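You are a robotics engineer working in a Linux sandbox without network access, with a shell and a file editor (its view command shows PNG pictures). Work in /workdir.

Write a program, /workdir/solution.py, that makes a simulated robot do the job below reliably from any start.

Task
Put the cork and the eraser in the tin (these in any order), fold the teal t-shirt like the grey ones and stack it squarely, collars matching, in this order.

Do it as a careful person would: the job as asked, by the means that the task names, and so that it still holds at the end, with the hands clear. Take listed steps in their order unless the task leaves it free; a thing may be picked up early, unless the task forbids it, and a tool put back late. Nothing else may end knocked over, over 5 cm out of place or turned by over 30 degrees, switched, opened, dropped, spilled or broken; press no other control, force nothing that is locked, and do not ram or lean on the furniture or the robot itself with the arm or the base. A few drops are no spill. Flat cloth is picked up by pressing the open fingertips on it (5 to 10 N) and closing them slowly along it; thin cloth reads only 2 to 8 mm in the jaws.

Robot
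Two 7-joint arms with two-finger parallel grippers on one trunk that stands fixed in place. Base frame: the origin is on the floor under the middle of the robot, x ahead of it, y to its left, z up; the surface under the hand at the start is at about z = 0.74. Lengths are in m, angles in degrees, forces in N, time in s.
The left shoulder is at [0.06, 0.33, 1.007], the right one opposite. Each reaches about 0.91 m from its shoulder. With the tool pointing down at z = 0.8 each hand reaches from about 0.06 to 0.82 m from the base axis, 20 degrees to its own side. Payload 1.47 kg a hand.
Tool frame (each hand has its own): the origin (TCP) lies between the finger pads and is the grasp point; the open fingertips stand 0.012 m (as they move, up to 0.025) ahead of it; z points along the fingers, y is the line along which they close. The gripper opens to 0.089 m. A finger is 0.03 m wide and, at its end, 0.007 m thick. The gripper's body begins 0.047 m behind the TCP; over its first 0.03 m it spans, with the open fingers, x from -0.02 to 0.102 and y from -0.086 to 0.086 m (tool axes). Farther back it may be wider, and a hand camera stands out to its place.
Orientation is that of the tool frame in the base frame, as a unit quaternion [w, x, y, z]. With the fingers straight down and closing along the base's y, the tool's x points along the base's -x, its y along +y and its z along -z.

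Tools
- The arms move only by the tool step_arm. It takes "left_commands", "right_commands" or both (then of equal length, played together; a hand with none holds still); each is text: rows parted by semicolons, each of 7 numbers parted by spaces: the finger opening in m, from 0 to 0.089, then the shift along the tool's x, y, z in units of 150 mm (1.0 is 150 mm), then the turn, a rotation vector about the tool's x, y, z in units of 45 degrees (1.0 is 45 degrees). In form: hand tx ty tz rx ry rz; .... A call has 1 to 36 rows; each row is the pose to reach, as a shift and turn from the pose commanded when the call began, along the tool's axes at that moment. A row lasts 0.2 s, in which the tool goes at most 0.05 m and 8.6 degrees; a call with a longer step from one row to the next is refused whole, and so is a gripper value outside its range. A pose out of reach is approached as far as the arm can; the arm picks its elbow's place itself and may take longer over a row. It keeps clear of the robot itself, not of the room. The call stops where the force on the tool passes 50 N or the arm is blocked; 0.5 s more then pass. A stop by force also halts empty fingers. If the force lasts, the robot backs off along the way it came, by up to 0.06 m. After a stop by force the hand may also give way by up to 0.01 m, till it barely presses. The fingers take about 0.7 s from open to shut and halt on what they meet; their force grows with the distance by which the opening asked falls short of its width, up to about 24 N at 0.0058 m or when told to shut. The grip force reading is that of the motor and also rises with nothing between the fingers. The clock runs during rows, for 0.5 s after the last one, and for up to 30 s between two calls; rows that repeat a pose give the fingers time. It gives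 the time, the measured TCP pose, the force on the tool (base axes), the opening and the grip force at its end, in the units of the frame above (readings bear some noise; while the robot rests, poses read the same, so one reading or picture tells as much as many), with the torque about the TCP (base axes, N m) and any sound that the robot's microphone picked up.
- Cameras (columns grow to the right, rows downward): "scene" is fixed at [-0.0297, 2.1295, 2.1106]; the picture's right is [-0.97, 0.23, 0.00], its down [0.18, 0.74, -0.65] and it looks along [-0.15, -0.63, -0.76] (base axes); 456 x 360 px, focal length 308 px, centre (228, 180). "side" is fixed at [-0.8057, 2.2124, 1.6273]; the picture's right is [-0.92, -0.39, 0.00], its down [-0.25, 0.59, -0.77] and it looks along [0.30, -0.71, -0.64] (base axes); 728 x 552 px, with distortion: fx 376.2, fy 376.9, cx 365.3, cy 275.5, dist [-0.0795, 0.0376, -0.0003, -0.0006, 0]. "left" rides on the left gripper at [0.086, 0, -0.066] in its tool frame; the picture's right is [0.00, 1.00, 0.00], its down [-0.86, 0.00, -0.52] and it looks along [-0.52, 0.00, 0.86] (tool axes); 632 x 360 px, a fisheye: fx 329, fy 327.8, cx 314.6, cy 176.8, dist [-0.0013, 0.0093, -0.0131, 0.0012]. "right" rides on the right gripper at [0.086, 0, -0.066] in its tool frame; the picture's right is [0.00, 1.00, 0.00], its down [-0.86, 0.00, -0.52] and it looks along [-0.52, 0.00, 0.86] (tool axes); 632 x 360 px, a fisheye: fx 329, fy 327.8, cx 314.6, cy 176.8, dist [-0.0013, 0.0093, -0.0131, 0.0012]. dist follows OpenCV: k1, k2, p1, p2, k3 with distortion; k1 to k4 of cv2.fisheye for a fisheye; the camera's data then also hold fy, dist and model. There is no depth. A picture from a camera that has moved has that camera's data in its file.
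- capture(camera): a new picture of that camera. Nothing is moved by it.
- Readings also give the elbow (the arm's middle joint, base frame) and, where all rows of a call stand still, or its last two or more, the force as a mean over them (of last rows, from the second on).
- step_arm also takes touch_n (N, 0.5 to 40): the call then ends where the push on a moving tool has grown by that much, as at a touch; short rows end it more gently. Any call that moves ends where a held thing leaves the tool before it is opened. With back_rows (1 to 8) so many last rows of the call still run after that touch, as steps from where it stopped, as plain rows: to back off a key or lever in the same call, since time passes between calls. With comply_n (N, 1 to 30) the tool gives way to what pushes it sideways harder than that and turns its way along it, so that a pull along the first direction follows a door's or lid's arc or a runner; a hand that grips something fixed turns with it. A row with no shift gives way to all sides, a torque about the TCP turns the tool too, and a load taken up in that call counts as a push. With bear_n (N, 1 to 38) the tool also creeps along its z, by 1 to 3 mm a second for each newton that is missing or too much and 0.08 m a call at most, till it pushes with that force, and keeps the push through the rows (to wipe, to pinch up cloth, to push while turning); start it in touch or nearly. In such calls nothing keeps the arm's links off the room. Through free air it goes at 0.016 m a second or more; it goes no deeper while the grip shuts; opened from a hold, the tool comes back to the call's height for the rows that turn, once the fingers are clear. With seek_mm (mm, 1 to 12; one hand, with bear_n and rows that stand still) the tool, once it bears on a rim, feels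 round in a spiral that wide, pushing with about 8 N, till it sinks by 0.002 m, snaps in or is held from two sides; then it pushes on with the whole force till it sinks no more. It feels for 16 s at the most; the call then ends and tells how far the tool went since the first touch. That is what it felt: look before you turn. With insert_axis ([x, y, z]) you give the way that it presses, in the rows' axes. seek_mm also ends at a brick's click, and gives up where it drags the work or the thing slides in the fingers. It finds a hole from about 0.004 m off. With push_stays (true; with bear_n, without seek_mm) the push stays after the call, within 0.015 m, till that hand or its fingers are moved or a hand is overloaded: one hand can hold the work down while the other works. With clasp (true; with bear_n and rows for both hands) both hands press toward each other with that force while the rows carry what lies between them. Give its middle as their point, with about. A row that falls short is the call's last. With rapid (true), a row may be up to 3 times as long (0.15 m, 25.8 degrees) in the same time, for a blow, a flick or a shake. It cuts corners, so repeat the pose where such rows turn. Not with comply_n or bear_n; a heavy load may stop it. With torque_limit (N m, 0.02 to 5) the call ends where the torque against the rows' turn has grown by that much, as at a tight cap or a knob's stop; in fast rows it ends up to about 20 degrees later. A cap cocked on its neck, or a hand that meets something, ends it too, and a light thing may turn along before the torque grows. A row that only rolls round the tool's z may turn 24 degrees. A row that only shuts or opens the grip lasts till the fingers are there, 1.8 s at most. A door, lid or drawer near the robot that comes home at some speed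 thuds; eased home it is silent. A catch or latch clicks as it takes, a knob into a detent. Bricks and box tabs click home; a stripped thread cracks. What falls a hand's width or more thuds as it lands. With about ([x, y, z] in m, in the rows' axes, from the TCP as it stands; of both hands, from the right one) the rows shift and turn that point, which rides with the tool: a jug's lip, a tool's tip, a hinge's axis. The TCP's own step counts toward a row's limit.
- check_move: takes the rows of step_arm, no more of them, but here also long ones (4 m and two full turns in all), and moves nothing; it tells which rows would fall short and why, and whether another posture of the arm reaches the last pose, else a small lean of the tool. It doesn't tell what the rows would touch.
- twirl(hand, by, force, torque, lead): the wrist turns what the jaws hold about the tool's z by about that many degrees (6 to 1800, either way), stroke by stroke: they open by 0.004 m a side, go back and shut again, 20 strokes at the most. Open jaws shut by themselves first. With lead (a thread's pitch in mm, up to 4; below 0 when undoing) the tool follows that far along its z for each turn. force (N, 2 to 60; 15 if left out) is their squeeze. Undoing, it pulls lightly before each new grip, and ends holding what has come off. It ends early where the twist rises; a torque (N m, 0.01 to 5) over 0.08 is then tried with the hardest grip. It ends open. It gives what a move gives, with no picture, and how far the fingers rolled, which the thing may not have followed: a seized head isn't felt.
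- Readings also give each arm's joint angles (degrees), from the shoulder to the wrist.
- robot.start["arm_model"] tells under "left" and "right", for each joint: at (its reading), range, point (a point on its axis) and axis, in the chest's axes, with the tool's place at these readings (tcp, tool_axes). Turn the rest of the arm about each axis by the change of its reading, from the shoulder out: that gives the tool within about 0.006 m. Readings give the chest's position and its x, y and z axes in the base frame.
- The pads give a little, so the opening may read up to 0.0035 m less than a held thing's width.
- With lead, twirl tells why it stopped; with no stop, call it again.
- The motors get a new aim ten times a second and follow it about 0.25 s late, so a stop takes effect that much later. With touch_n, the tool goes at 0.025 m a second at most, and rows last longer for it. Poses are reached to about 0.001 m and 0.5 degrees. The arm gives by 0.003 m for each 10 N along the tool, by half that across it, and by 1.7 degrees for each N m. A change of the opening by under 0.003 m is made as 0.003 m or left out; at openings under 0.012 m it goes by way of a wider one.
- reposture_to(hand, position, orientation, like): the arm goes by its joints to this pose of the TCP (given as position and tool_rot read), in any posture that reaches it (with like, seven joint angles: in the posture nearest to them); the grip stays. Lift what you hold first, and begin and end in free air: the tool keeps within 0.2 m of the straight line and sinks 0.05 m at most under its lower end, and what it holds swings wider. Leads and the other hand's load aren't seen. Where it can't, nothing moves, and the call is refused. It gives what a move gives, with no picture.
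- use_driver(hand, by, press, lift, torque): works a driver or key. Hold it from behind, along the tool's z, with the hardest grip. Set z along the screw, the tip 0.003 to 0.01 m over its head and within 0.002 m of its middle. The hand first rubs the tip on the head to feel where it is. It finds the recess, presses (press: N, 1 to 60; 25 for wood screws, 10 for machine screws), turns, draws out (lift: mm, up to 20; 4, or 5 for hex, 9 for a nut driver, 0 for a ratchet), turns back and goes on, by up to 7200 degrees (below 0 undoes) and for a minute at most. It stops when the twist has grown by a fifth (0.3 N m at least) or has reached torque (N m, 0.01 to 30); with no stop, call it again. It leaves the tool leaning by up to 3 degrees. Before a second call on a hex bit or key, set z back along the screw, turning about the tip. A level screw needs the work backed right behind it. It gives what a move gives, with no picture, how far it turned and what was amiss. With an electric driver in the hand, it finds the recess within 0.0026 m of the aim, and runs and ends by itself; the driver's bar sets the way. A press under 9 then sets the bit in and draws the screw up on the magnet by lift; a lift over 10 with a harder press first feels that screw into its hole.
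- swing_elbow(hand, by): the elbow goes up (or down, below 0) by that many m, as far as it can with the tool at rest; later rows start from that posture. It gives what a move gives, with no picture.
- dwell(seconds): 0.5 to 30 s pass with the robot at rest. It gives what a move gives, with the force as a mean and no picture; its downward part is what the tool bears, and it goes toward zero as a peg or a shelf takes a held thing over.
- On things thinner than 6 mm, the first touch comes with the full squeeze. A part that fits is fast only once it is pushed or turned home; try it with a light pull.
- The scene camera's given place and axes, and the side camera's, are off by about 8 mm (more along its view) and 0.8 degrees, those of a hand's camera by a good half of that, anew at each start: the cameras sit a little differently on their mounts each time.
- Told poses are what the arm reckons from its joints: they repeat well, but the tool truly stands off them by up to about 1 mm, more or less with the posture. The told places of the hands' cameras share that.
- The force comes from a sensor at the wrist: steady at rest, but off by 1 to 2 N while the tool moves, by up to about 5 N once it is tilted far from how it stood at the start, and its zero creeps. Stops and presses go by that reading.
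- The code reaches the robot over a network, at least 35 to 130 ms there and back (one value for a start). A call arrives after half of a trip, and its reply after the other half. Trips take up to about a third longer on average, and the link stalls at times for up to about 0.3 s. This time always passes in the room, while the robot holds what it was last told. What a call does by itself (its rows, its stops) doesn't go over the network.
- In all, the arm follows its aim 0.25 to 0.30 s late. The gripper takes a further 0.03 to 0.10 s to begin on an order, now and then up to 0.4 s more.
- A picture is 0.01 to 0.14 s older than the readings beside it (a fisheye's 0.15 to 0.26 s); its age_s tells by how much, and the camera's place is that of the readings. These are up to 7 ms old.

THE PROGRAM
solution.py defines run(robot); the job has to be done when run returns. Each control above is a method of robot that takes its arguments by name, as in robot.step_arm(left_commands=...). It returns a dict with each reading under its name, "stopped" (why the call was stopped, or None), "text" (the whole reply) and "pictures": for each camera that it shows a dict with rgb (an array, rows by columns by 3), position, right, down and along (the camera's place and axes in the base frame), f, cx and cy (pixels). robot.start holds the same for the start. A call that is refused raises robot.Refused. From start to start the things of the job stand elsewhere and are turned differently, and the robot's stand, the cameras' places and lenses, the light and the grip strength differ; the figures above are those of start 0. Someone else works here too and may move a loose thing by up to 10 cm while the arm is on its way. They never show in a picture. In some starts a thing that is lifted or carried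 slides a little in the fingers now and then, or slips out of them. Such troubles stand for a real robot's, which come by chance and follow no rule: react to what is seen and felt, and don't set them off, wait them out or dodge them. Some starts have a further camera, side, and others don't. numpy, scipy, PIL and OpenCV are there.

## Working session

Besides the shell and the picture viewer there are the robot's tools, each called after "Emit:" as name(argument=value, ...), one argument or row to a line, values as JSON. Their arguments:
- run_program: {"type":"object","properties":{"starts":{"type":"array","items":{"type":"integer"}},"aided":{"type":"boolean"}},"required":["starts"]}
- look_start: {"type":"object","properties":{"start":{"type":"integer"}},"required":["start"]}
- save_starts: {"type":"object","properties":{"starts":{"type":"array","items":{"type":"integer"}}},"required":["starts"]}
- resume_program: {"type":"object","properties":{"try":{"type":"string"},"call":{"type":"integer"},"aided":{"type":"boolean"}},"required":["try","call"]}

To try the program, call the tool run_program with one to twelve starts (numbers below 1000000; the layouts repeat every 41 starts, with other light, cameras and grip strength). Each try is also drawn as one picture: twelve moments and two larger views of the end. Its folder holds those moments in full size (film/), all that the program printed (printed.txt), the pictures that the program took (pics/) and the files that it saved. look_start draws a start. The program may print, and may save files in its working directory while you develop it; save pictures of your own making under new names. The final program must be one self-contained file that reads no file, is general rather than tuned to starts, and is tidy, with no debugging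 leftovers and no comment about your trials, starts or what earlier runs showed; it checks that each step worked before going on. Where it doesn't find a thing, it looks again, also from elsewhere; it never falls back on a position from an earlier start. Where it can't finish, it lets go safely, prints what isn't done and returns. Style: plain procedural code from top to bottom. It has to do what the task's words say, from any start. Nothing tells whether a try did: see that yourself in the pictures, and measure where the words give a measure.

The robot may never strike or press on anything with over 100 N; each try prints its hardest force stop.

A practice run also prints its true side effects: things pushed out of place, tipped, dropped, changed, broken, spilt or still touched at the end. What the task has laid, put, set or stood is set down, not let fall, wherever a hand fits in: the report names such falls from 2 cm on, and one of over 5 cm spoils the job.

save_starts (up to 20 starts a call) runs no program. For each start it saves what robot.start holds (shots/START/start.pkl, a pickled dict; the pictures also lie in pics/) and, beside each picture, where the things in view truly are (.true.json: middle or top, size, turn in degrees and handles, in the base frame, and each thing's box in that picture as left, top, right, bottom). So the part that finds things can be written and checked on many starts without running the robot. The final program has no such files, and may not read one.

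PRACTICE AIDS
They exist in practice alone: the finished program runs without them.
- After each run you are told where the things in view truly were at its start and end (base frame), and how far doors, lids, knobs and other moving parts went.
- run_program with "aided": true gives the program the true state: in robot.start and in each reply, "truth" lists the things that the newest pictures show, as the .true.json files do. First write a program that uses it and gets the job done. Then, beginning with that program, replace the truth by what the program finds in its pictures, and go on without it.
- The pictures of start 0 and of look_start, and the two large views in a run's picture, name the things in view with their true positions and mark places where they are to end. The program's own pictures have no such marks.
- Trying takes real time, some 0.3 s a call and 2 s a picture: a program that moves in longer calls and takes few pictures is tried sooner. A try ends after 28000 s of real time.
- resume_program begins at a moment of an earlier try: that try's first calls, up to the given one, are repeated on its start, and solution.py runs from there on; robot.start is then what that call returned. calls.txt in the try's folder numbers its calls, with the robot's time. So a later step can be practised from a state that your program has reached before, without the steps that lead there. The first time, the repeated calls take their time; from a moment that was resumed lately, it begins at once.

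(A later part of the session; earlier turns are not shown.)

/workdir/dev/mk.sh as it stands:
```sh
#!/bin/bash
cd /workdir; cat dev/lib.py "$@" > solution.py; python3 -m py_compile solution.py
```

```bash
cd /workdir; cat src/c_tin.py src/d_fold.py src/e_run.py
```

```text
# ---------------------------------------------------------------- looking round

def survey(robot):
    """Calibrate the hands' cameras, find the pile and the wall, and give the views taken."""
    first = {hand: developed(robot.start["pictures"][hand]) for hand in HANDS}
    place, axes = arm["right"]["place"], arm["right"]["axes"]
    arm["left"]["fix"] = calibrate([first["left"]], arm["left"]["place"], arm["left"]["axes"])
    arm["right"]["fix"] = calibrate([first["right"]], place, axes)
    centres, radii = balls("right", arm["right"]["joints"][None])
    room["wall"] = (centres[0, :, 1] - radii).min()
    move(robot, {"left": [(REST["left"], arm["left"]["axes"], OPEN)]})

    views = [first["right"], look(robot, np.array([0.47, 0.22]), -90, 0.42, 8), look(robot, np.array([0.51, 0.03]), -180, 0.45)]
    rim = cloth_outline(views[1:], 0)
    if len(rim) < 300:
        raise Stuck("the teal t-shirt is not in sight")
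    room["middle"] = np.percentile(rim, [1, 99], axis=0).mean(0)
    views.append(look(robot, room["middle"] + [0.02, -0.37], -270, 0.42, 8))
    arm["right"]["fix"] = calibrate(views, place, axes)
    views = [mounted(view, arm["right"]["fix"]) for view in views]
    room["mat"] = mat_hue(views)

    room["shirt"] = open_shirt(views[1:]) or measure_shirt(robot)
    guess = np.array([0.495 * room["shirt"]["length"], 1.1 * room["shirt"]["half"]])
    rough = find_pile(views[-1:], room["middle"] + [-0.03, -0.42], 0.2, guess)
    room["pile"] = rough or {"middle": room["middle"] + [-0.05, -0.42], "size": guess}
    views += locate_pile(robot)
    room["wall"] = find_wall(views[-3:], room["pile"])
    room["tin"] = find_tin(views[-1], room["middle"] + [0.15, -0.35], 0.25) or find_tin(views[-3], room["middle"] + [0.15, -0.35], 0.25)
    log("survey", room["middle"], room["wall"], room["pile"], room["tin"])  #DEV
    return views


def locate_pile(robot):
    """Measure the pile from two places above it, and give the two views."""
    near, size = room["pile"]["middle"], room["pile"]["size"]
    for shift in ((0, 0), (0, 0), (0.12, 0.04), (-0.08, 0.04)):
        views = [look(robot, near + shift + [along, 0], -270, 0.34, 8) for along in (-0.03, 0.07)]
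        pile = find_pile(views, near, 0.18, size)
        if pile:
            seen_whole = np.abs(pile["middle"] - near - shift).max() < 0.05
            near = pile["middle"]
            if seen_whole:
                room["pile"] = pile
                return views
    raise Stuck("the pile of grey shirts is not in sight")


def locate_tin(robot):
    """Find the tin from above, and give the view."""
    near = room["tin"]["middle"] if room["tin"] else room["middle"] + [0.2, -0.35]
    for shift, yaw, height in (((0, 0.01), -180, 0.3), ((-0.04, 0.04), -270, 0.42), ((0, 0.2), -180, 0.42), ((-0.2, 0.1), -270, 0.42)):
        view = look(robot, near + shift, yaw, height, 8)
        room["tin"] = find_tin(view, near + shift, 0.2)
        if room["tin"]:
            log("tin", room["tin"])  #DEV
            return view
    raise Stuck("the tin is not in sight")


def search(robot, name, near):
    """Look for the cork or the eraser, first where it was and then all round the shirt."""
    round_shirt = [((-0.05, -0.28), -270), ((-0.05, 0.27), -90), ((-0.08, 0), -180), ((-0.05, -0.12), -90), ((0.17, -0.3), -180), ((0.17, 0.1), -180)]
    places = [] if near is None else [(near, -180), (near, -90)]
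    for xy, yaw in places + [(room["middle"] + shift, yaw) for shift, yaw in round_shirt]:
        thing = spot([look(robot, np.maximum(xy, [0.3, room["wall"] + 0.2]), yaw, 0.38)], name, near)
        if thing:
            return thing
    raise Stuck(f"the {name} is not in sight")


def measure_shirt(robot):
    for shift, yaw in (((0, 0), -180), ((0.04, 0.03), -165), ((-0.04, -0.03), -195)):
        views = [look(robot, room["middle"] + shift + [along, 0], yaw, 0.44) for along in (-0.05, 0.04)]
        shirt = open_shirt(views)
        if shirt:
            return shirt
    raise Stuck("the teal t-shirt does not lie spread out")


# ---------------------------------------------------------------- the cork and the eraser

def grip_for(hand, name, thing, goal):
    """How to take the thing and how to set it down at goal, with the same lean so that it lands as it stood."""
    def lean(xy, yaw):
        return leaning(hand, above(xy, 0.05), down(yaw), down(yaw)[:, 1])[1]

    def outward(xy):
        return heading(shoulder(hand) - above(xy, 0))

    start = outward(thing["middle"])
    if name == "cork":
        choices = [(start, 0.06, 0)]
    else:
        choices = [(start + wrap(thing["yaw"] + turn - start, 180), opening, cost) for turn, opening, cost in ((0, 0.055, 0), (90, 0.07, 20))]
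    yaw, opening, _ = min(choices, key=lambda choice: lean(thing["middle"], choice[0]) + choice[2])
    pitch = max(lean(thing["middle"], yaw), lean(goal, outward(goal)))
    height = (0.012 if name == "cork" else 0.005) + 0.015 * np.sin(np.radians(pitch))
    return {"take": down(yaw, pitch), "put": down(outward(goal), pitch), "pitch": pitch, "opening": opening, "height": height}


def set_down(robot, hand, xy, height):
    """Lower the held thing till it stands, and let go. False, still holding it, if it meets something higher up."""
    axes = arm[hand]["axes"]
    if move(robot, {hand: [pose(above(xy, height + 0.008), axes, 0)]}, step=0.004, touch_n=3):
        move(robot, {hand: [pose(above(xy, height - 0.008), axes, 0)]}, step=0.002, touch_n=2.5)
    log("set down at %.4f" % (tips_of(hand)[2] - TABLE - height))  #DEV
    if tips_of(hand)[2] > TABLE + height + 0.013 and arm[hand]["width"] > 0.012:
        move(robot, {hand: [here(hand, 0.02 * UP)]})
        return False
    move(robot, {hand: [here(hand, opening=arm[hand]["width"] + 0.014)]}, wait=1)
    move(robot, {hand: [here(hand, 0.03 * UP)]}, step=0.015)
    return True


def carry(robot, name, thing, goal):
    """One try at bringing the thing to goal; the left hand brings over what the right one cannot reach.

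    Gives the place to look for the thing afterwards, and whether it was set down there.
    """
    hand, floor = "right", 0.004
    if grip_for(hand, name, thing, goal)["pitch"] > 33:
        hand, floor, goal = "left", 0.0, room["middle"] + [-0.12, -0.21]
    pile = room["pile"]["middle"]
    for _ in range(4):
        grip, xy = grip_for(hand, name, thing, goal), thing["middle"]
        hover = pose(above(xy, 0.11), grip["take"], grip["opening"])
        taking = pose(above(xy, grip["height"]), grip["take"], 0.03)[:2] + (grip["opening"],)
        past_pile = [min(goal[0], pile[0] + 0.17), max(goal[1], pile[1] + 0.17, min(xy[1], pile[1] + 0.3))]
        way = [pose(above(point, grip["height"] + 0.042), grip[turn], 0) for point, turn in ((xy, "take"), (past_pile, "put"), (goal, "put"))]
        get_ready(robot, {hand: [hover, taking, *way]})
        move(robot, {hand: [hover]}, wait=2)
        thing = spot([snap(robot, hand)], name, xy)
        log("hover", name, xy, thing, "pitch", grip["pitch"], "opening", grip["opening"])  #DEV
        if thing is None:
            return xy, False
        if np.linalg.norm(thing["middle"] - xy) < 0.015:
            break
    else:
        return thing["middle"], False

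    shift = np.append(thing["middle"] - xy, 0)
    xy = thing["middle"]
    taking, way[0] = ((place + shift, axes, opening) for place, axes, opening in (taking, way[0]))
    move(robot, {hand: [(taking[0] + 0.04 * UP, *taking[1:])]})
    thing = spot([snap(robot, hand)], name, xy)
    log("low", thing)  #DEV
    if thing and np.linalg.norm(thing["middle"] - xy) > 0.012:
        return thing["middle"], False
    if not move(robot, {hand: [taking]}, step=0.005, touch_n=4):
        return xy, False
    move(robot, {hand: [here(hand, opening=0)]})
    log("gripped %.4f" % arm[hand]["width"])  #DEV
    if arm[hand]["width"] < 0.012:
        move(robot, {hand: [here(hand, opening=grip["opening"])]})
        return xy, False

    move(robot, {hand: way}, step=0.03)
    if arm[hand]["width"] < 0.012:
        return tips_of(hand)[:2], False
    if np.linalg.norm(tips_of(hand)[:2] - goal) < 0.01 and set_down(robot, hand, goal, grip["height"] + floor):
        return goal, hand == "right"
    move(robot, {hand: way[1::-1]}, step=0.03)
    if not set_down(robot, hand, xy, grip["height"] + 0.004):
        raise Stuck(f"there is no free place for the {name}")
    return xy, False


def in_tin(thing):
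    offset = (thing["middle"] - room["tin"]["middle"]) @ flat(room["tin"]["yaw"])
    return abs(offset[0]) < 0.078 and abs(offset[1]) < 0.043


def stow(robot, name, other, views):
    """Put the thing into the tin, at the end that the other one leaves free, and see that it lies there."""
    thing = spot(views, name) or search(robot, name, None)
    view = room.pop("tin view", None) or locate_tin(robot)
    for _ in range(8):
        middle, along = room["tin"]["middle"], flat(room["tin"]["yaw"])[:, 0]
        taken = spot([view], other, middle)
        side = -np.sign((taken["middle"] - middle) @ along) if taken and in_tin(taken) else -np.sign(along[1] + 1e-6)
        near, delivered = carry(robot, name, thing, middle + 0.034 * side * along)
        view = locate_tin(robot)
        thing = spot([view], name, near if not delivered else room["tin"]["middle"])
        log("after carry", name, delivered, thing)  #DEV
        if thing and in_tin(thing):
            room["tin view"] = view
            return
        thing = search(robot, name, near)
    raise Stuck(f"the {name} did not get into the tin")


# ---------------------------------------------------------------- handling cloth

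def edge_grip(edge, way, camera, opening, dip=4, clear=0.004):
    """A pinch of the cloth's edge: one finger stands clear of it on the mat, the other on the cloth.

    way points from the edge into the cloth, camera to the side for the hand's camera; dip lowers the outer finger.
    """
    yaw = heading(way) + (90 if flat(heading(way))[:, 1] @ camera < 0 else -90)
    grip = {"way": np.append(way, 0), "level": down(yaw), "opening": opening, "depth": opening - clear,
            "open at": edge + (opening / 2 - clear) * way, "shut at": edge + (opening - clear) * way}
    grip["axes"] = rolled(grip, -dip)
    return grip


def rolled(grip, angle):
    """The grip's axes with the fingers swung back toward the edge."""
    return Rotation.from_rotvec(np.cross(UP, grip["way"]) * angle, degrees=True).as_matrix() @ grip["level"]


def approach(grip, height):
    return pose(above(grip["open at"], height), grip["axes"], grip["opening"])


def pinch(robot, grips, thickness):
    """Press the open fingers on the cloth and close them, the inner one staying in its place. True if all hold cloth."""
    move(robot, {hand: [approach(grip, thickness + 0.03)] for hand, grip in grips.items()}, wait=1)
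    move(robot, {hand: [approach(grip, thickness)] for hand, grip in grips.items()}, step=0.015, wait=1)
    play(robot, {hand: [here(hand)] * 6 for hand in grips}, bear_n=6)
    status("pressed")  #DEV
    closed = np.minimum(np.arange(1, 11) / 8, 1)
    play(robot, {hand: [here(hand, f * grip["way"] * grip["opening"] / 2, (1 - f) * grip["opening"]) for f in closed] for hand, grip in grips.items()}, bear_n=6)
    status("pinched")  #DEV
    return holding(grips)


def holding(hands):
    return all(arm[hand]["width"] > 0.0012 for hand in hands)


def arch(start, end, first_axes, last_axes, count, ceiling=1.0):
    """Poses that take pinched cloth over a crease: up and down like a roof, so that it neither drags nor pleats."""
    span = np.linalg.norm((end - start)[:2])
    turn = Rotation.from_matrix(last_axes @ first_axes.T).as_rotvec()
    poses = []
    for f in np.arange(1, count + 1) / count:
        lift = ((1.1 * f * span) ** -8 + (0.8 * (1 - f) * span + 1e-6) ** -8 + ceiling ** -8) ** -0.125
        axes = Rotation.from_rotvec(turn * max(f - 0.3, 0) / 0.7).as_matrix() @ first_axes
        poses.append(pose(start + f * (end - start) + lift * UP, axes, 0))
    return poses


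def release(robot, shifts, opening=0.026):
    """Open the fingers and stroke the pinched edge out with them."""
    move(robot, {hand: [here(hand, opening=opening)] for hand in shifts}, wait=2)
    move(robot, {hand: [here(hand, shift)] for hand, shift in shifts.items()}, step=0.012)
    move(robot, {hand: [here(hand, 0.03 * UP)] for hand in shifts}, step=0.015)
    rise(robot, shifts)


def lay_over(robot, grips, spans, thickness, height, roll, ceiling=1.0):
    """Pinch edges and lay each over by its span, the fingers ending at this height. True if the cloth stayed in the fingers."""
    ends, ways = {}, {}
    for hand, grip in grips.items():
        start = above(grip["shut at"], 0.003)
        end = above(grip["shut at"], height) + (spans[hand] - 2 * grip["depth"]) * grip["way"]
        far = end + 0.035 * grip["way"]
        for angle in (roll, 0):
            axes, lean = leaning(hand, far, rolled(grip, angle), np.array([0.0, 1.0, 0.0]))
            if lean == 0:
                break
        ends[hand] = (end, axes)
        ways[hand] = [approach(grip, 0.1), approach(grip, 0), *arch(start, end, grip["axes"], axes, 8), pose(far, axes, 0)]
    get_ready(robot, ways)
    if pinch(robot, grips, thickness):
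        count = 10 + int(max(spans.values()) / 0.02)
        rows = {hand: arch(tips_of(hand), end, arm[hand]["axes"], axes, count, ceiling) for hand, (end, axes) in ends.items()}
        if _D.get("film"):  #DEV
            for part in np.array_split(np.arange(count), 4):  #DEV
                play(robot, {h: [r[i] for i in part] for h, r in rows.items()}); snap(robot, _D["film"] if _D["film"] in rows else list(rows)[0])  #DEV
        else:  #DEV
            play(robot, rows)
        status("over")  #DEV
    held = holding(grips)
    release(robot, {hand: 0.035 * grip["way"] * held + 0.002 * UP for hand, grip in grips.items()})
    return held


def slide(robot, start, goal, turn, thickness):
    """Press the open right hand on the cloth at start, and slide it over the mat to goal while turning it."""
    count = int(abs(turn) // 60) + 1
    options = []
    for yaw in (0, -90, -180, -270):
        way = [pose(above(start + f * (goal - start), thickness), down(yaw + f * turn), 0.08) for f in np.arange(count + 1) / count]
        way.insert(0, (way[0][0] + 0.09 * UP, *way[0][1:]))
        options.append((plan({"right": way})[0] + 0.01 * (yaw % 180 > 0), way))
    way = min(options, key=lambda option: option[0])[1]
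    get_ready(robot, {"right": way})
    move(robot, {"right": [(way[1][0] + 0.02 * UP, *way[1][1:])]}, wait=1)
    move(robot, {"right": way[1:2]}, step=0.012, wait=1)
    play(robot, {"right": [here("right")] * 8}, bear_n=4)
    status("pressed")  #DEV
    for place, axes, opening in way[2:]:
        move(robot, {"right": [(np.append(place[:2], arm["right"]["place"][2]), axes, opening)]}, step=0.008, turn=5, bear_n=4)
    status("slid")  #DEV
    move(robot, {"right": [here("right", 0.03 * UP)]}, step=0.015)


def cloth_box(rim, yaw):
    """Folded cloth whose long way is roughly yaw: a frame at the middle of its rear end, its length and width, and its rim in that frame."""
    for _ in range(3):
        u, v = (rim @ flat(yaw)).T
        rear, front = np.percentile(u, [2, 98])
        middle = np.percentile(v, [3, 97]).mean()
        sides = [(u > rear + 0.025) & (u < front - 0.04) & (sign * (v - middle) > 0) for sign in (-1, 1)]
        if min(side.sum() for side in sides) < 20:
            return None
        yaw += np.mean([heading([1, np.polyfit(u[side], v[side], 1)[0]]) for side in sides])
    right, left = (np.median(v[side]) for side in sides)
    origin = np.array([np.median(u[(u < rear + 0.025) & (np.abs(v - middle) < 0.06)]), (left + right) / 2])
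    own = rim @ flat(yaw) - origin
    return {"origin": flat(yaw) @ origin, "yaw": yaw, "length": np.percentile(own[:, 0], 99.5), "half": (left - right) / 2, "rim": own}


def at(cloth, u, v):
    return cloth["origin"] + flat(cloth["yaw"]) @ [u, v]


def side_of(cloth, sign, u, reach=0.015):
    """How far out the cloth's edge lies on that side, around u."""
    rim = cloth["rim"]
    near = sign * rim[np.abs(rim[:, 0] - u) < reach, 1]
    return np.percentile(near[near > 0], 90) if (near > 0).any() else cloth["half"]


def end_of(cloth, v, reach=0.015):
    """How far the cloth's front end lies along it, around v."""
    rim = cloth["rim"]
    near = rim[(np.abs(rim[:, 1] - v) < reach) & (rim[:, 0] > 0.6 * cloth["length"]), 0]
    return np.percentile(near, 90) if len(near) else cloth["length"]


def begin(robot):
    room["chest"] = np.array(robot.start["chest position"], float)
    for hand in HANDS:
        arm[hand] = {"model": robot.start["arm_model"][hand], "asked": OPEN}
    note(robot.start)
```

```bash
cd /workdir; cat src/mk.sh src/x1.py src/x2.py src/xc.py src/x3.py; ls runs dev
```

```text
#!/bin/bash
cd /workdir/src; cat dev_head.py a_motion.py b_vision.py c_tin.py $(ls d_*.py 2>/dev/null) e_run.py "$@" > ../solution.py; python3 -m py_compile ../solution.py
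def run(robot):
    begin(robot)
    views = survey(robot); checkpoint("survey")
    stow(robot, "cork", "eraser", views)
    stow(robot, "eraser", "cork", views); checkpoint("tin")
def describe(tag, c):
    log(tag, c["origin"], "yaw %.1f len %.4f half %.4f" % (c["yaw"], c["length"], c["half"]))
    us = np.arange(0.02, c["length"] - 0.02, 0.04)
    log("   left ", np.round([side_of(c, 1, u, 0.01) * 1000 for u in us])); log("   right", np.round([side_of(c, -1, u, 0.01) * 1000 for u in us]))
    log("   end  ", np.round([end_of(c, v, 0.005) * 1000 for v in np.arange(-0.08, 0.081, 0.02)]))

def fold_sleeve(robot, shirt, sign):
    hand = HANDS[sign < 0]
    along, left = flat(shirt["yaw"]).T
    u, v = shirt["cuffs"][sign]
    grip = edge_grip(at(shirt, u - 0.006, v), -sign * left, -along, 0.034, clear=0.003)
    rest(robot, HANDS[sign > 0])
    return lay_over(robot, {hand: grip}, {hand: 2 * (abs(v) - shirt["half"] - 0.004)}, 0.006, 0.012, 20)

def fold_side(robot, shirt, sign, half):
    far, near = HANDS[::sign]
    along, left = flat(shirt["yaw"]).T
    grips, spans = {}, {}
    for hand, u, g, extra in ((near, 0.02, 0.034, 0.006), (far, 0.76 * shirt["length"], 0.038, -0.008)):
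        v = side_of(shirt, sign, u)
        grips[hand] = edge_grip(at(shirt, u, sign * v), -sign * left, -along, g)
        spans[hand] = 2 * (v - half) + extra
    return lay_over(robot, grips, spans, 0.008, 0.015, 20)

def in_frame(shirt, view, height):
    return dict(shirt, rim=(cloth_outline([view], height) - shirt["origin"]) @ flat(shirt["yaw"]))

def run(robot):
    restore(robot, "025_start0", "tin")
    shirt = measure_shirt(robot); describe("shirt", shirt)
    fold_sleeve(robot, shirt, -1)
    fold_sleeve(robot, shirt, 1)
    shirt = in_frame(shirt, look(robot, at(shirt, 0.2, 0), -180, 0.43), 0.004); describe("sleeves", shirt)
    room["shirt"] = shirt; checkpoint("sleeves")
    fold_side(robot, shirt, 1, 0.093)
    fold_side(robot, shirt, -1, 0.093)
    view = look(robot, at(shirt, 0.22, 0), -90, 0.33)
    room["strip"] = cloth_box(cloth_outline([view], 0.005), shirt["yaw"]); describe("strip", room["strip"]); checkpoint("strip")
def describe(tag, c):
    log(tag, c["origin"], "yaw %.1f len %.4f half %.4f" % (c["yaw"], c["length"], c["half"]))
    us = np.arange(0.02, c["length"] - 0.02, 0.04)
    log("   left ", np.round([side_of(c, 1, u, 0.01) * 1000 for u in us])); log("   right", np.round([side_of(c, -1, u, 0.01) * 1000 for u in us]))
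    log("   end  ", np.round([end_of(c, v, 0.005) * 1000 for v in np.arange(-0.08, 0.081, 0.02)]))


def in_frame(shirt, view, height):
    return dict(shirt, rim=(cloth_outline([view], height) - shirt["origin"]) @ flat(shirt["yaw"]))

def fold_collar(robot, strip, crease, ceiling, v=0.068, g=0.038, height=0.026, roll=15):
    along, left = flat(strip["yaw"]).T
    grips, spans = {}, {}
    for hand, sign in (("left", 1), ("right", -1)):
        u = end_of(strip, sign * v)
        grips[hand] = edge_grip(at(strip, u, sign * v), -along, sign * left, g, dip=3, clear=0.003)
        spans[hand] = 2 * (u - crease)
        log(hand, "shoulder at %.4f" % u)
    return lay_over(robot, grips, spans, 0.01, height, roll, ceiling)

def show_bundle(robot, xy, yaw):
    view = look(robot, xy, -180, 0.28)
    b = cloth_box(cloth_outline([view], 0.012), yaw); describe("bundle", b)
    side_view(robot, above(xy + [0.0, 0.3], 0.13), above(xy + [0, 0.02], 0.01))
    return b
def run(robot):
    restore(robot, "025_start0", "tin")
    for h in HANDS: arm[h]["asked"] = arm[h]["width"]
    view = look(robot, np.array([0.51, 0.02]), -90, 0.33)
    strip = cloth_box(cloth_outline([view], 0.005), 0); describe("strip", strip)
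    _D["film"] = "left"
    fold_collar(robot, strip, 0.213, 0.05)
    show_bundle(robot, at(strip, 0.1, 0), 180)
dev:
cam.py
crop.py
e1.py
e2.py
e3.py
f2.py
f3.py
fold1.py
kin.py
lib.py
log.txt
m.jpg
m_a.png
m_b.png
m_c.png
mk.sh
mont.py
mp.py
r10.py
r11.py
r12.py
r13.py
r2.py
r3.py
r4.py
r5.py
r6.py
r7.py
r8.py
r9.py
summ.py
t2.py
t_cal.py
t_col.py
t_fing.py
t_kin.py
t_l.py
t_lay.py
t_o.py
t_p.py
t_p2.py
t_s.py
t_v.py
tv.py
v1.py
v2.py
v3.py
z.jpg

runs:
002_start1
005_start0
006_start0
007_start0
008_start0
008_start2
008_start5
008_start8
009_start0
010_start0
011_start0
012_start0
013_start0
014_start0
015_start0
016_start0
017_start0
018_start0
019_start0
020_start0
021_start0
022_start0
022_start11
022_start12
022_start15
022_start19
022_start20
022_start27
022_start3
022_start30
022_start33
022_start35
022_start7
023_start7
024_start0
024_start11
024_start15
024_start19
024_start2
024_start27
024_start30
024_start36
025_start0
026_start0
027_start0
```

```bash
cd /workdir; cat dev/f3.py; echo ------; cat dev/r7.py; echo -----; cat dev/r8.py; echo ----; cat dev/mp.py
```

```text
def shove(robot, h, c, z, yaw, d, turn, force=4.0, g=0.08, tilt=None):
    R = down(yaw); R1 = down(yaw + turn)
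    p0 = tcp(P3(c, z), R, g); p1 = p0 + [*d, 0]
    go_to(robot, h, through(h, [(p0 + 0.08 * UP, R), (p0, R), (p1, R1)]))
    move(robot, {h: [(p0 + 0.02 * UP, R, g), (p0,)]}, hold=1)
    play(robot, {h: [(S[h]["p"], S[h]["R"], g)] * 8}, bear_n=force); status("pressed")
    move(robot, {h: [(S[h]["p"] + [*d, 0], R1)]}, step=0.008, turn=3, bear_n=force); status("slid")
    move(robot, {h: [(S[h]["p"] + 0.06 * UP,)]})

def bar(k, span):
    """k: x y z yaw rollL rollR splayL splayR"""
    out = {}
    for h, s, roll, splay in (("left", -1, k[4], k[6]), ("right", 1, k[5], k[7])):
        B = rot("z", k[3]) @ rot("x", -roll)
        R = B @ rot("y", -splay) @ down(0 if s < 0 else -180)
        out[h] = (tcp(np.array(k[:3]) + B[:, 0] * s * span / 2, R), R, 0.0)
    return out

def bar_rows(keys, span, step=0.03, turn=6):
    rows = {h: [] for h in HANDS}
    keys = np.array(keys, float)
    for a, b in zip(keys[:-1], keys[1:]):
        n = int(np.ceil(max(np.linalg.norm(b[:3] - a[:3]) / step, np.abs(b[3:] - a[3:]).max() / turn, 1)))
        for f in np.linspace(0, 1, n + 1)[1:]:
            for h, pose in bar(a + f * (b - a), span).items(): rows[h].append(pose)
    return rows

def stack_keys(mid, yaw, pile, pyaw, top, rl=60, rr=40, sl=12, sr=-5, sl2=20, sr2=0, short=0.02, depth=0.04, W=0.19, r0=8):
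    T = S["table"]; L = W - depth
    v = rot("z", pyaw)[:, 1]; m = np.array([*mid, T]); w = rot("z", yaw)[:, 1]
    at = lambda u, z: [*(np.array([*pile, T + top + z]) + v * (u + short)), pyaw, rl, rr, sl2, sr2]
    fr = lambda u, z, r: [*(m + w * u + z * UP), yaw, r, r, sl, sr]
    return [fr(0, 0.10, r0), fr(0, 0.01, r0), fr(0.02, 0.07, r0), fr(0.05, L + 0.04, r0 + 7),
            at(0.17, L + 0.02), at(-W / 2 + 0.02, L + 0.01), at(-W / 2 + 0.025, L - 0.03), at(-0.02, 0.07), at(W / 2 - depth, 0.015)]

def drag_keys(mid, yaw, pile, pyaw, top, u=-0.02, rl=25, rr=10, sl=10, sr=-3, sl2=15, sr2=0, r0=-8):
    T = S["table"]
    v = rot("z", pyaw)[:, 1]; m = np.array([*mid, T]); w = rot("z", yaw)[:, 1]
    at = lambda u, z: [*(np.array([*pile, T + top + z]) + v * u), pyaw, rl, rr, sl2, sr2]
    fr = lambda u, z, r: [*(m + w * u + z * UP), yaw, r, r, sl, sr]
    return [fr(0, 0.10, r0), fr(0, 0.01, r0), fr(-0.02, 0.06, r0), fr(-0.05, top + 0.06, 0), at(0.08, 0.06), at(u + 0.02, 0.04), at(u, 0.015)]

def fold_collar(robot, sx, cy, endx, w=0.068):
    g = 0.038
    spec = {}
    plan = {}
    for h, s in (("left", 1), ("right", -1)):
        R = rot("y", 3) @ down(-90 * s)
        spec[h] = (np.array([sx + 0.006 - g / 2, cy + s * w]), R, g, (-g / 2, 0))
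        t0 = P3(spec[h][0] + spec[h][3], 0.005); t1 = P3([endx + (g - 0.006), t0[1]], 0.024)
        plan[h] = (t0, t1, rot("y", -15) @ down(-90 * s))
    for h in HANDS:
        c, R, g, d = spec[h]; t0, t1, R1 = plan[h]
        go_to(robot, h, through(h, [(tcp(P3(c, 0.09), R), R), (tcp(t0, R), R)]) + arc(h, t0, t1, R, R1, 10))
    pinch(robot, spec, z=0.01)
    snap(robot, "left"); snap(robot, "right")
    rows = {h: arc(h, tipof(h), plan[h][1], S[h]["R"], plan[h][2], 30) for h in spec}
    for a, b in ((0, 15), (15, 22), (22, 30)):
        play(robot, {h: r[a:b] for h, r in rows.items()}); status("over")
        snap(robot, "left")
    move(robot, {h: [(None, None, 0.026)] for h in HANDS}, hold=1)
    move(robot, {h: [(S[h]["p"] + [-0.035, 0, 0.004],), (S[h]["p"] + [-0.035, 0, 0.12],)] for h in HANDS}, step=0.015)

def turn_over(robot, ex, cy, length, w=0.066, g=0.05, z=0.02):
    spec = {}
    plan = {}
    for h, s in (("left", 1), ("right", -1)):
        R = rot("y", -6) @ down(-90 * s)
        spec[h] = (np.array([ex - 0.005 + g / 2, cy + s * w]), R, g, (g / 2, 0))
        t0 = P3(spec[h][0] + spec[h][3], 0.005); t1 = P3([t0[0] + 2 * (length - g + 0.005) - 0.01, t0[1]], 0.022)
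        plan[h] = (t0, t1, leaned(h, t1 + [0.035, 0, 0], down(-90 * s), [0, 1, 0]))
    for h in HANDS:
        c, R, g, d = spec[h]; t0, t1, R1 = plan[h]
        go_to(robot, h, through(h, [(tcp(P3(c, 0.12), R), R), (tcp(t0, R), R)]) + arc(h, t0, t1, R, R1, 10))
    pinch(robot, spec, z=z)
    snap(robot, "left"); snap(robot, "right")
    rows = {h: arc(h, tipof(h), plan[h][1], S[h]["R"], plan[h][2], 30, 0.95) for h in spec}
    for a, b in ((0, 15), (15, 22), (22, 30)):
        play(robot, {h: r[a:b] for h, r in rows.items()}); status("over")
        snap(robot, "left")
    move(robot, {h: [(None, None, 0.03)] for h in HANDS}, hold=1)
    move(robot, {h: [(S[h]["p"] + [0.04, 0, 0.004],), (S[h]["p"] + [0.04, 0, 0.12],)] for h in HANDS}, step=0.015)

def turn_by_fold(robot, ex, cy, w=0.066, g=0.046, z=0.02):
    spec = {}; rows = {}
    for h, s in (("left", 1), ("right", -1)):
        R = rot("y", -6) @ down(-90 * s)
        spec[h] = (np.array([ex - 0.005 + g / 2, cy + s * w]), R, g, (g / 2, 0))
        t0 = P3(spec[h][0] + spec[h][3], 0.005)
        keys = [([0.01, 0, 0.06], 0), ([0.0, 0, 0.13], 0), ([-0.06, 0, 0.18], 0), ([-0.15, 0, 0.195], 0), ([-0.16, 0, 0.195], 0), ([-0.12, 0, 0.16], 10), ([-0.04, 0, 0.11], 20), ([0.04, 0, 0.02], 30)]
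        rows[h] = [(tcp(t0 + d, rot("y", a) @ down(-90 * s)), rot("y", a) @ down(-90 * s), 0.0) for d, a in keys]
        go_to(robot, h, through(h, [(tcp(P3(spec[h][0], 0.12), R), R), (tcp(t0, R), R)] + rows[h]))
    pinch(robot, spec, z=z)
    for a, b in ((0, 2), (2, 5), (5, 7), (7, 8)):
        move(robot, {h: r[a:b] for h, r in rows.items()}, step=0.015, turn=5); status("over")
        snap(robot, "left")
    move(robot, {h: [(None, None, 0.03)] for h in HANDS}, hold=1)
    move(robot, {h: [(S[h]["p"] + [0.045, 0, 0.004],), (S[h]["p"] + [0.045, 0, 0.12],)] for h in HANDS}, step=0.015)

def fold_side2(robot, s, hem, cuff, fl, roll=20, g=0.034, zl=0.014, gopen=0.024, sweep=(0.035, 0.004), over=-0.008, pics=True):
    far, near = ("left", "right") if s > 0 else ("right", "left")
    R = rot("x", -4 * s) @ down(0)
    spec = {near: (hem + [0.02, s * (0.004 - g / 2)], R, g, (0, -s * g / 2)), far: (cuff + [-0.014, s * (0.001 - g / 2)], R, g, (0, -s * g / 2))}
    plan = {}
    for h, (c, R, g, d) in spec.items():
        t0 = P3(c + d, 0.003); t1 = P3([t0[0], 2 * fl - t0[1] - s * over], zl)
        R1 = leaned(h, t1 - [0, s * 0.035, 0], rot("x", s * (roll if h == near else 0)) @ down(0), [0, 1, 0])
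        plan[h] = (t0, t1, R1)
    for h in (far, near):
        c, R, g, d = spec[h]; t0, t1, R1 = plan[h]
        go_to(robot, h, through(h, [(tcp(P3(c, 0.12), R), R), (tcp(t0, R), R)]) + arc(h, t0, t1, R, R1, 10))
    pinch(robot, spec)
    shot = lambda: snap(robot, near) if pics else None
    shot()
    rows = {h: arc(h, tipof(h), plan[h][1], S[h]["R"], plan[h][2], 22) for h in spec}
    play(robot, {h: r[:11] for h, r in rows.items()}); shot()
    play(robot, {h: r[11:] for h, r in rows.items()}); status("over"); shot()
    move(robot, {h: [(None, None, gopen)] for h in HANDS}, hold=1); shot()
    move(robot, {h: [(S[h]["p"] + [0, -s * sweep[0], sweep[1]],)] for h in HANDS}, step=0.015); shot()
    move(robot, {h: [(S[h]["p"] + [0, 0, 0.03],)] for h in HANDS}); shot()
    move(robot, {h: [(S[h]["p"] + [0, 0, 0.09],)] for h in HANDS})

def tent(t0, t1, R0, R1, n, up=1.1, dn=0.75, side=None, cap=1.0):
    """Rows from tip t0 to tip t1 along a roof-shaped path with a rounded ridge."""
    D = np.linalg.norm((t1 - t0)[:2])
    rv = Rotation.from_matrix(R1 @ R0.T).as_rotvec()
    rows = []
    for f in np.linspace(0, 1, n + 1)[1:]:
        a, b = up * f * D + 1e-6, dn * (1 - f) * D + 1e-6
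        hgt = (a ** -8 + b ** -8 + cap ** -8) ** -0.125
        R = Rotation.from_rotvec(rv * max(0, (f - 0.3) / 0.7)).as_matrix() @ R0
        rows.append((tcp(t0 + f * (t1 - t0) + hgt * UP, R), R, 0.0))
    return rows

def fold_collar2(robot, sx, cy, endx, w=0.072, swing=0.07):
    g = 0.036
    spec = {}
    plan = {}
    for h, s in (("left", 1), ("right", -1)):
        R = rot("y", 3) @ down(-90 * s)
        spec[h] = (np.array([sx + 0.006 - g / 2, cy + s * w]), R, g, (-g / 2, 0))
        t0 = P3(spec[h][0] + spec[h][3], 0.005); t1 = P3([endx + (g - 0.006), t0[1]], 0.022)
        plan[h] = (t0, t1, rot("y", -15) @ down(-90 * s))
    for h in HANDS:
        c, R, g, d = spec[h]; t0, t1, R1 = plan[h]
        go_to(robot, h, through(h, [(tcp(P3(c, 0.09), R), R), (tcp(t0, R), R)]) + arc(h, t0, t1, R, R1, 10))
    pinch(robot, spec, z=0.01)
    rows = {h: tent(tipof(h), plan[h][1], S[h]["R"], plan[h][2], 30, dn=0.9) for h in spec}
    fold = P3([(sx + endx) / 2, cy], 0)
    for i in range(30):
        f = (i + 1) / 30
        lat = swing * np.interp(f, [0, 0.45, 0.68, 0.95, 1], [0, 0, 1, 0, 0])
        Q = rot("z", -np.degrees(lat / 0.2))
        mid = (rows["left"][i][0] + rows["right"][i][0]) / 2
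        for h in HANDS:
            p, R, g = rows[h][i]
            rows[h][i] = (mid + [0, lat, 0] + Q @ (p - mid), Q @ R, g)
    for a, b in ((0, 16), (16, 22), (22, 26), (26, 30)):
        play(robot, {h: r[a:b] for h, r in rows.items()}); status("over")
        snap(robot, "left")
    move(robot, {h: [(None, None, 0.026)] for h in HANDS}, hold=1)
    move(robot, {h: [(S[h]["p"] + [-0.035, 0, 0.002],), (S[h]["p"] + [-0.035, 0, 0.12],)] for h in HANDS}, step=0.015)

def over_end(robot, edge, yaw, reach, w, g, z, zl, up, dn, gopen, sweep, tilt=0, shots=True):
    """Pinch the near end (its middle at edge) and carry it reach along yaw."""
    B = rot("z", yaw); b = B[:2, :2]
    spec = {}; plan = {}
    for h, s in (("left", 1), ("right", -1)):
        R = B @ rot("y", -5) @ down(-90 * s)
        spec[h] = (edge + b @ [-0.005 + g / 2, s * w], R, g, b @ (g / 2, 0))
        t0 = P3(spec[h][0] + spec[h][3], 0.005); t1 = P3(edge + b @ [reach - (g - 0.005), s * w], zl)
        plan[h] = (t0, t1, leaned(h, t1 + B @ [sweep, 0, 0], B @ rot("y", tilt) @ down(-90 * s), B[:, 1]))
    for h in HANDS:
        c, R, g, d = spec[h]; t0, t1, R1 = plan[h]
        go_to(robot, h, through(h, [(tcp(P3(c, 0.12), R), R), (tcp(t0, R), R)]) + tent(t0, t1, R, R1, 10, up, dn))
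    pinch(robot, spec, z=z)
    shot = lambda: snap(robot, "left") if shots else None
    shot()
    rows = {h: tent(tipof(h), plan[h][1], S[h]["R"], plan[h][2], 30, up, dn) for h in spec}
    for a, b in ((0, 14), (14, 23), (23, 30)):
        play(robot, {h: r[a:b] for h, r in rows.items()}); status("over"); shot()
    move(robot, {h: [(None, None, gopen)] for h in HANDS}, hold=1); shot()
    move(robot, {h: [(S[h]["p"] + B @ [sweep, 0, 0.0],)] for h in HANDS}, step=0.012); shot()
    move(robot, {h: [(S[h]["p"] + [0, 0, 0.12],)] for h in HANDS}, step=0.03)

def spin(robot, c, goal, turn, h="right", g=0.08, z=0.024, yaw=0):
    R = down(yaw); p0 = tcp(P3(c, z), R, g); d = np.array([*(goal - c), 0])
    n = int(abs(turn) // 62) + 1
    ways = [(p0 + d * f, down(yaw + turn * f)) for f in np.linspace(0, 1, n + 1)[1:]]
    go_to(robot, h, through(h, [(p0 + 0.08 * UP, R), (p0, R)] + ways))
    move(robot, {h: [(p0 + 0.02 * UP, R, g), (p0,)]}, hold=1)
    play(robot, {h: [(S[h]["p"], S[h]["R"], g)] * 8}, bear_n=4); status("pressed")
    for p, R in ways:
        move(robot, {h: [([p[0], p[1], S[h]["p"][2]], R)]}, step=0.008, turn=5, bear_n=4); status("slid")
    move(robot, {h: [(S[h]["p"] + 0.06 * UP,)]})

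def view(robot, xy, name, yaw, z=0.012):
    go_to(robot, "left", through("left", [([0.3, 0.35, 1.0], down(0))]))
    look(robot, "right", xy, name, z=0.36)
    return bundle(S["pic"], yaw, z)

def look(robot, h, xy, name, z=0.36, yaw=180):
    R = down(yaw, 27)
    cam = np.array([0.086, 0, -0.066])
    p = P3(xy, z) - R @ cam
    go_to(robot, h, through(h, [(p, R)]))
    if S[h]["width"] < 0.085: move(robot, {h: [(None, None, OPEN)]})
    snap(robot, h, name)
    for t in truth("teal") if S["truth"] else []: log(name, t.get("own_corners"), t.get("neck"), t.get("lies_open"), t.get("top_z"), t.get("corners"))
------
def report(tag):
    for t in truth("folded"): log(tag, t["centre"], t["yaw"])

def run(robot):
    begin(robot); S["cy"] = cy = 0.02; S["wall"] = cy - 0.575
    go_to(robot, "left", through("left", [([0.3, 0.35, 1.0], down(0))]))
    shove(robot, "right", [0.6, 0.02], 0.024, 0, [-0.12, -0.105], -25)
    pile = np.array([0.426, -0.428]); span = 0.145; g = 0.046
    B = rot("z", -25)[:2, :2]
    edge = np.array([0.48, -0.085]) + B @ [0.015, -0.096]
    c = edge + B @ [0, g / 2 - 0.005]; mid = c + B @ [0, g / 2]
    keys = drag_keys(mid, -25, pile, 2, 0.042, rl=35)
    rows = bar_rows(keys, span)
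    tr = choose_pair(rows)
    for h in ("right", "left"): go_like(robot, h, *rows[h][0][:2], tr[h][0])
    poses = bar(keys[1], span)
    pinch(robot, {h: (c + B @ [s * span / 2, 0], poses[h][1], g, B @ (0, g / 2)) for h, s in (("left", -1), ("right", 1))}, z=0.02)
    for a, b in ((1, 3), (3, 6)):
        play(robot, bar_rows(keys[a:b + 1], span, step=0.015, turn=5)); status("key %d" % b)
        snap(robot, "left"); snap(robot, "right")
    move(robot, {h: [(None, None, 0.028)] for h in HANDS}, hold=1)
    move(robot, {h: [(S[h]["p"] + [0, -0.03, 0.01],), (S[h]["p"] + [0, -0.02, 0.07],)] for h in HANDS}, step=0.012)
    move(robot, {"left": [(S["left"]["p"] + [0, 0.3, 0.1],)]})
    go_to(robot, "left", through("left", [([0.3, 0.35, 1.0], down(0))]))
    look(robot, "right", pile + [0, 0.05], "a", z=0.36); report("a")
    shove(robot, "right", pile + [0, 0.02], 0.066, -90, [0, -0.02], 0)
    look(robot, "right", pile + [0, 0.05], "b", z=0.36); report("b")
    park(robot, "right")
    aim(robot, "left", np.array([0.42, -0.1, 0.9]), [0.43, -0.43, 0.79], "side")
-----
def run(robot):
    begin(robot); S["cy"] = cy = 0.02; S["wall"] = cy - 0.575
    shove(robot, "right", [0.38, 0.017], 0.012, 0, [-0.02, 0], 0, g=0.085)
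    park(robot, "right")
    fold_collar2(robot, 0.696, 0.014, 0.25)
    go_to(robot, "left", through("left", [([0.3, 0.35, 1.0], down(0))]))
    look(robot, "right", [0.42, S["cy"]], "b")
    park(robot, "right")
    aim(robot, "left", np.array([0.38, 0.33, 0.86]), [0.38, 0.1, 0.76], "side")
----
import sys,cv2,pickle,numpy as np
cols=int(sys.argv[1]); sc=float(sys.argv[2])
ims=[cv2.resize(pickle.load(open(f,'rb'))['pic']['rgb'],None,fx=sc,fy=sc,interpolation=cv2.INTER_CUBIC) for f in sys.argv[3:]]
while len(ims)%cols: ims.append(ims[0]*0)
cv2.imwrite('/workdir/dev/m.jpg',cv2.convertScaleAbs(np.vstack([np.hstack(ims[i:i+cols]) for i in range(0,len(ims),cols)])[:,:,::-1],alpha=1.3))
```

View /workdir/start0/pics/000_side.png

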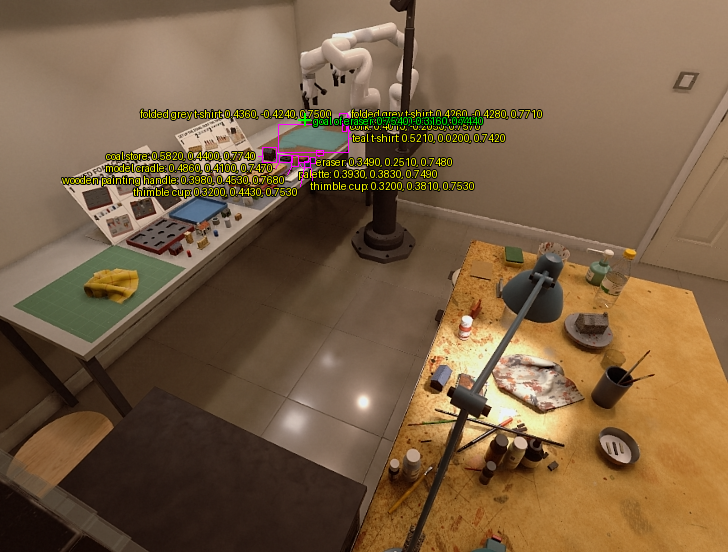

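```bash
cd /workdir; ls runs/025_start0 runs/015_start0 runs/026_start0; python3 dev/mp.py 2 1.0 runs/025_start0/v0[1-6].pkl; cat runs/025_start0/log.txt | head -70
```

```text
runs/015_start0:
a.pkl
b.pkl
calls.txt
film
film.png
log.txt
pics
printed.txt
solution.py

runs/025_start0:
calls.txt
film
film.png
log.txt
pics
printed.txt
solution.py
state_survey.pkl
state_tin.pkl
v01.pkl
v02.pkl
v03.pkl
v04.pkl
v05.pkl
v06.pkl
v07.pkl
v08.pkl
v09.pkl
v10.pkl
v11.pkl
v12.pkl

runs/026_start0:
calls.txt
film
film.png
log.txt
pics
printed.txt
solution.py
state_sleeves.pkl
state_strip.pkl
v01.pkl
v02.pkl
v03.pkl
v04.pkl
   0.0 calibrated [ 0.563  -3.1525 -7.8251] [ 0.0284 -0.0447 -0.2681] True
   0.0 calibrated [4.6031 0.111  6.8709] [0.0242 0.1536 0.1763] True
   2.4 plan ['right'] 0.00 gap 0.224 wall 0.117 faults 0.00 0.00
   5.0 picture v01
   5.0 plan ['right'] 0.00 gap 0.267 wall 0.136 faults 0.00 0.00
   8.2 picture v02
   8.2 plan ['right'] 0.00 gap 0.455 wall 0.113 faults 0.00 0.00
  10.5 picture v03
  10.5 calibrated [ 5.7349 -0.6202  6.7951] [-0.4082 -0.3006  0.2709] True
  10.5 plan ['right'] 0.00 gap 0.501 wall 0.087 faults 0.00 0.00
  15.1 picture v04
  15.1 plan ['right'] 0.00 gap 0.522 wall 0.076 faults 0.00 0.00
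  16.5 picture v05
  16.5 survey [0.5161 0.0212] -0.5506387315818744 {'middle': array([ 0.4267, -0.4281]), 'yaw': 2.81147173741968, 'height': 0.03157529843304188, 'size': array([0.219 , 0.1785]), 'score': 0.7840993606361094} None
  16.5 == checkpoint survey
  16.5 plan ['right'] 0.00 gap 0.540 wall 0.076 faults 0.00 0.00
  21.6 picture v06
  21.6 tin {'middle': array([ 0.7556, -0.3125]), 'yaw': 112, 'score': 0.98358935}
  21.6 plan ['right'] 0.00 gap 0.490 wall 0.072 faults 0.00 0.00
  25.1 picture v07
  25.1 hover cork [ 0.4028 -0.207 ] {'middle': array([ 0.3986, -0.207 ]), 'yaw': 178.04827880859375, 'rank': 2.253108330783818} pitch 0 opening 0.06
  26.3 picture v08
  26.3 low {'middle': array([ 0.3972, -0.2092]), 'yaw': 0.2651154398918152, 'rank': 2.1436924360963827}
  30.1 gripped 0.0274
  37.6 play ended: short 0.0077 stopped in row 7 (right hand): the force on the tool changed by as much as was asked; the commanded pose now lies on the row's line, as far along as t
  37.6 set down at -0.0004
  41.3 plan ['right'] 0.00 gap 0.540 wall 0.084 faults 0.00 0.00
  44.7 picture v09
  44.7 tin {'middle': array([ 0.7562, -0.312 ]), 'yaw': 112, 'score': 0.9884097}
  44.7 after carry cork True {'middle': array([ 0.7484, -0.2797]), 'yaw': 0.05052465945482254, 'rank': 1.272993437347538}
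  44.7 plan ['right'] 0.00 gap 0.063 wall 0.107 faults 0.00 0.00
  49.2 picture v10
  49.2 hover eraser [0.3484 0.2518] {'middle': array([0.3496, 0.2505]), 'yaw': 150.7552833557129, 'rank': 2.4838816779452744} pitch 3 opening 0.055
  50.3 picture v11
  50.3 low {'middle': array([0.3501, 0.25  ]), 'yaw': 150.5557098388672, 'rank': 2.3264312219424967}
  54.1 gripped 0.0212
  65.2 play ended: short 0.0077 stopped in row 7 (right hand): the force on the tool changed by as much as was asked; the commanded pose now lies on the row's line, as far along as t
  65.2 set down at -0.0008
  69.0 plan ['right'] 0.00 gap 0.540 wall 0.085 faults 0.00 0.00
  72.6 picture v12
  72.6 tin {'middle': array([ 0.7585, -0.3075]), 'yaw': 112, 'score': 0.9276281}
  72.6 after carry eraser True {'middle': array([ 0.7736, -0.3427]), 'yaw': 179.4642333984375, 'rank': 1.1519217195088025}
  72.6 == checkpoint tin
```

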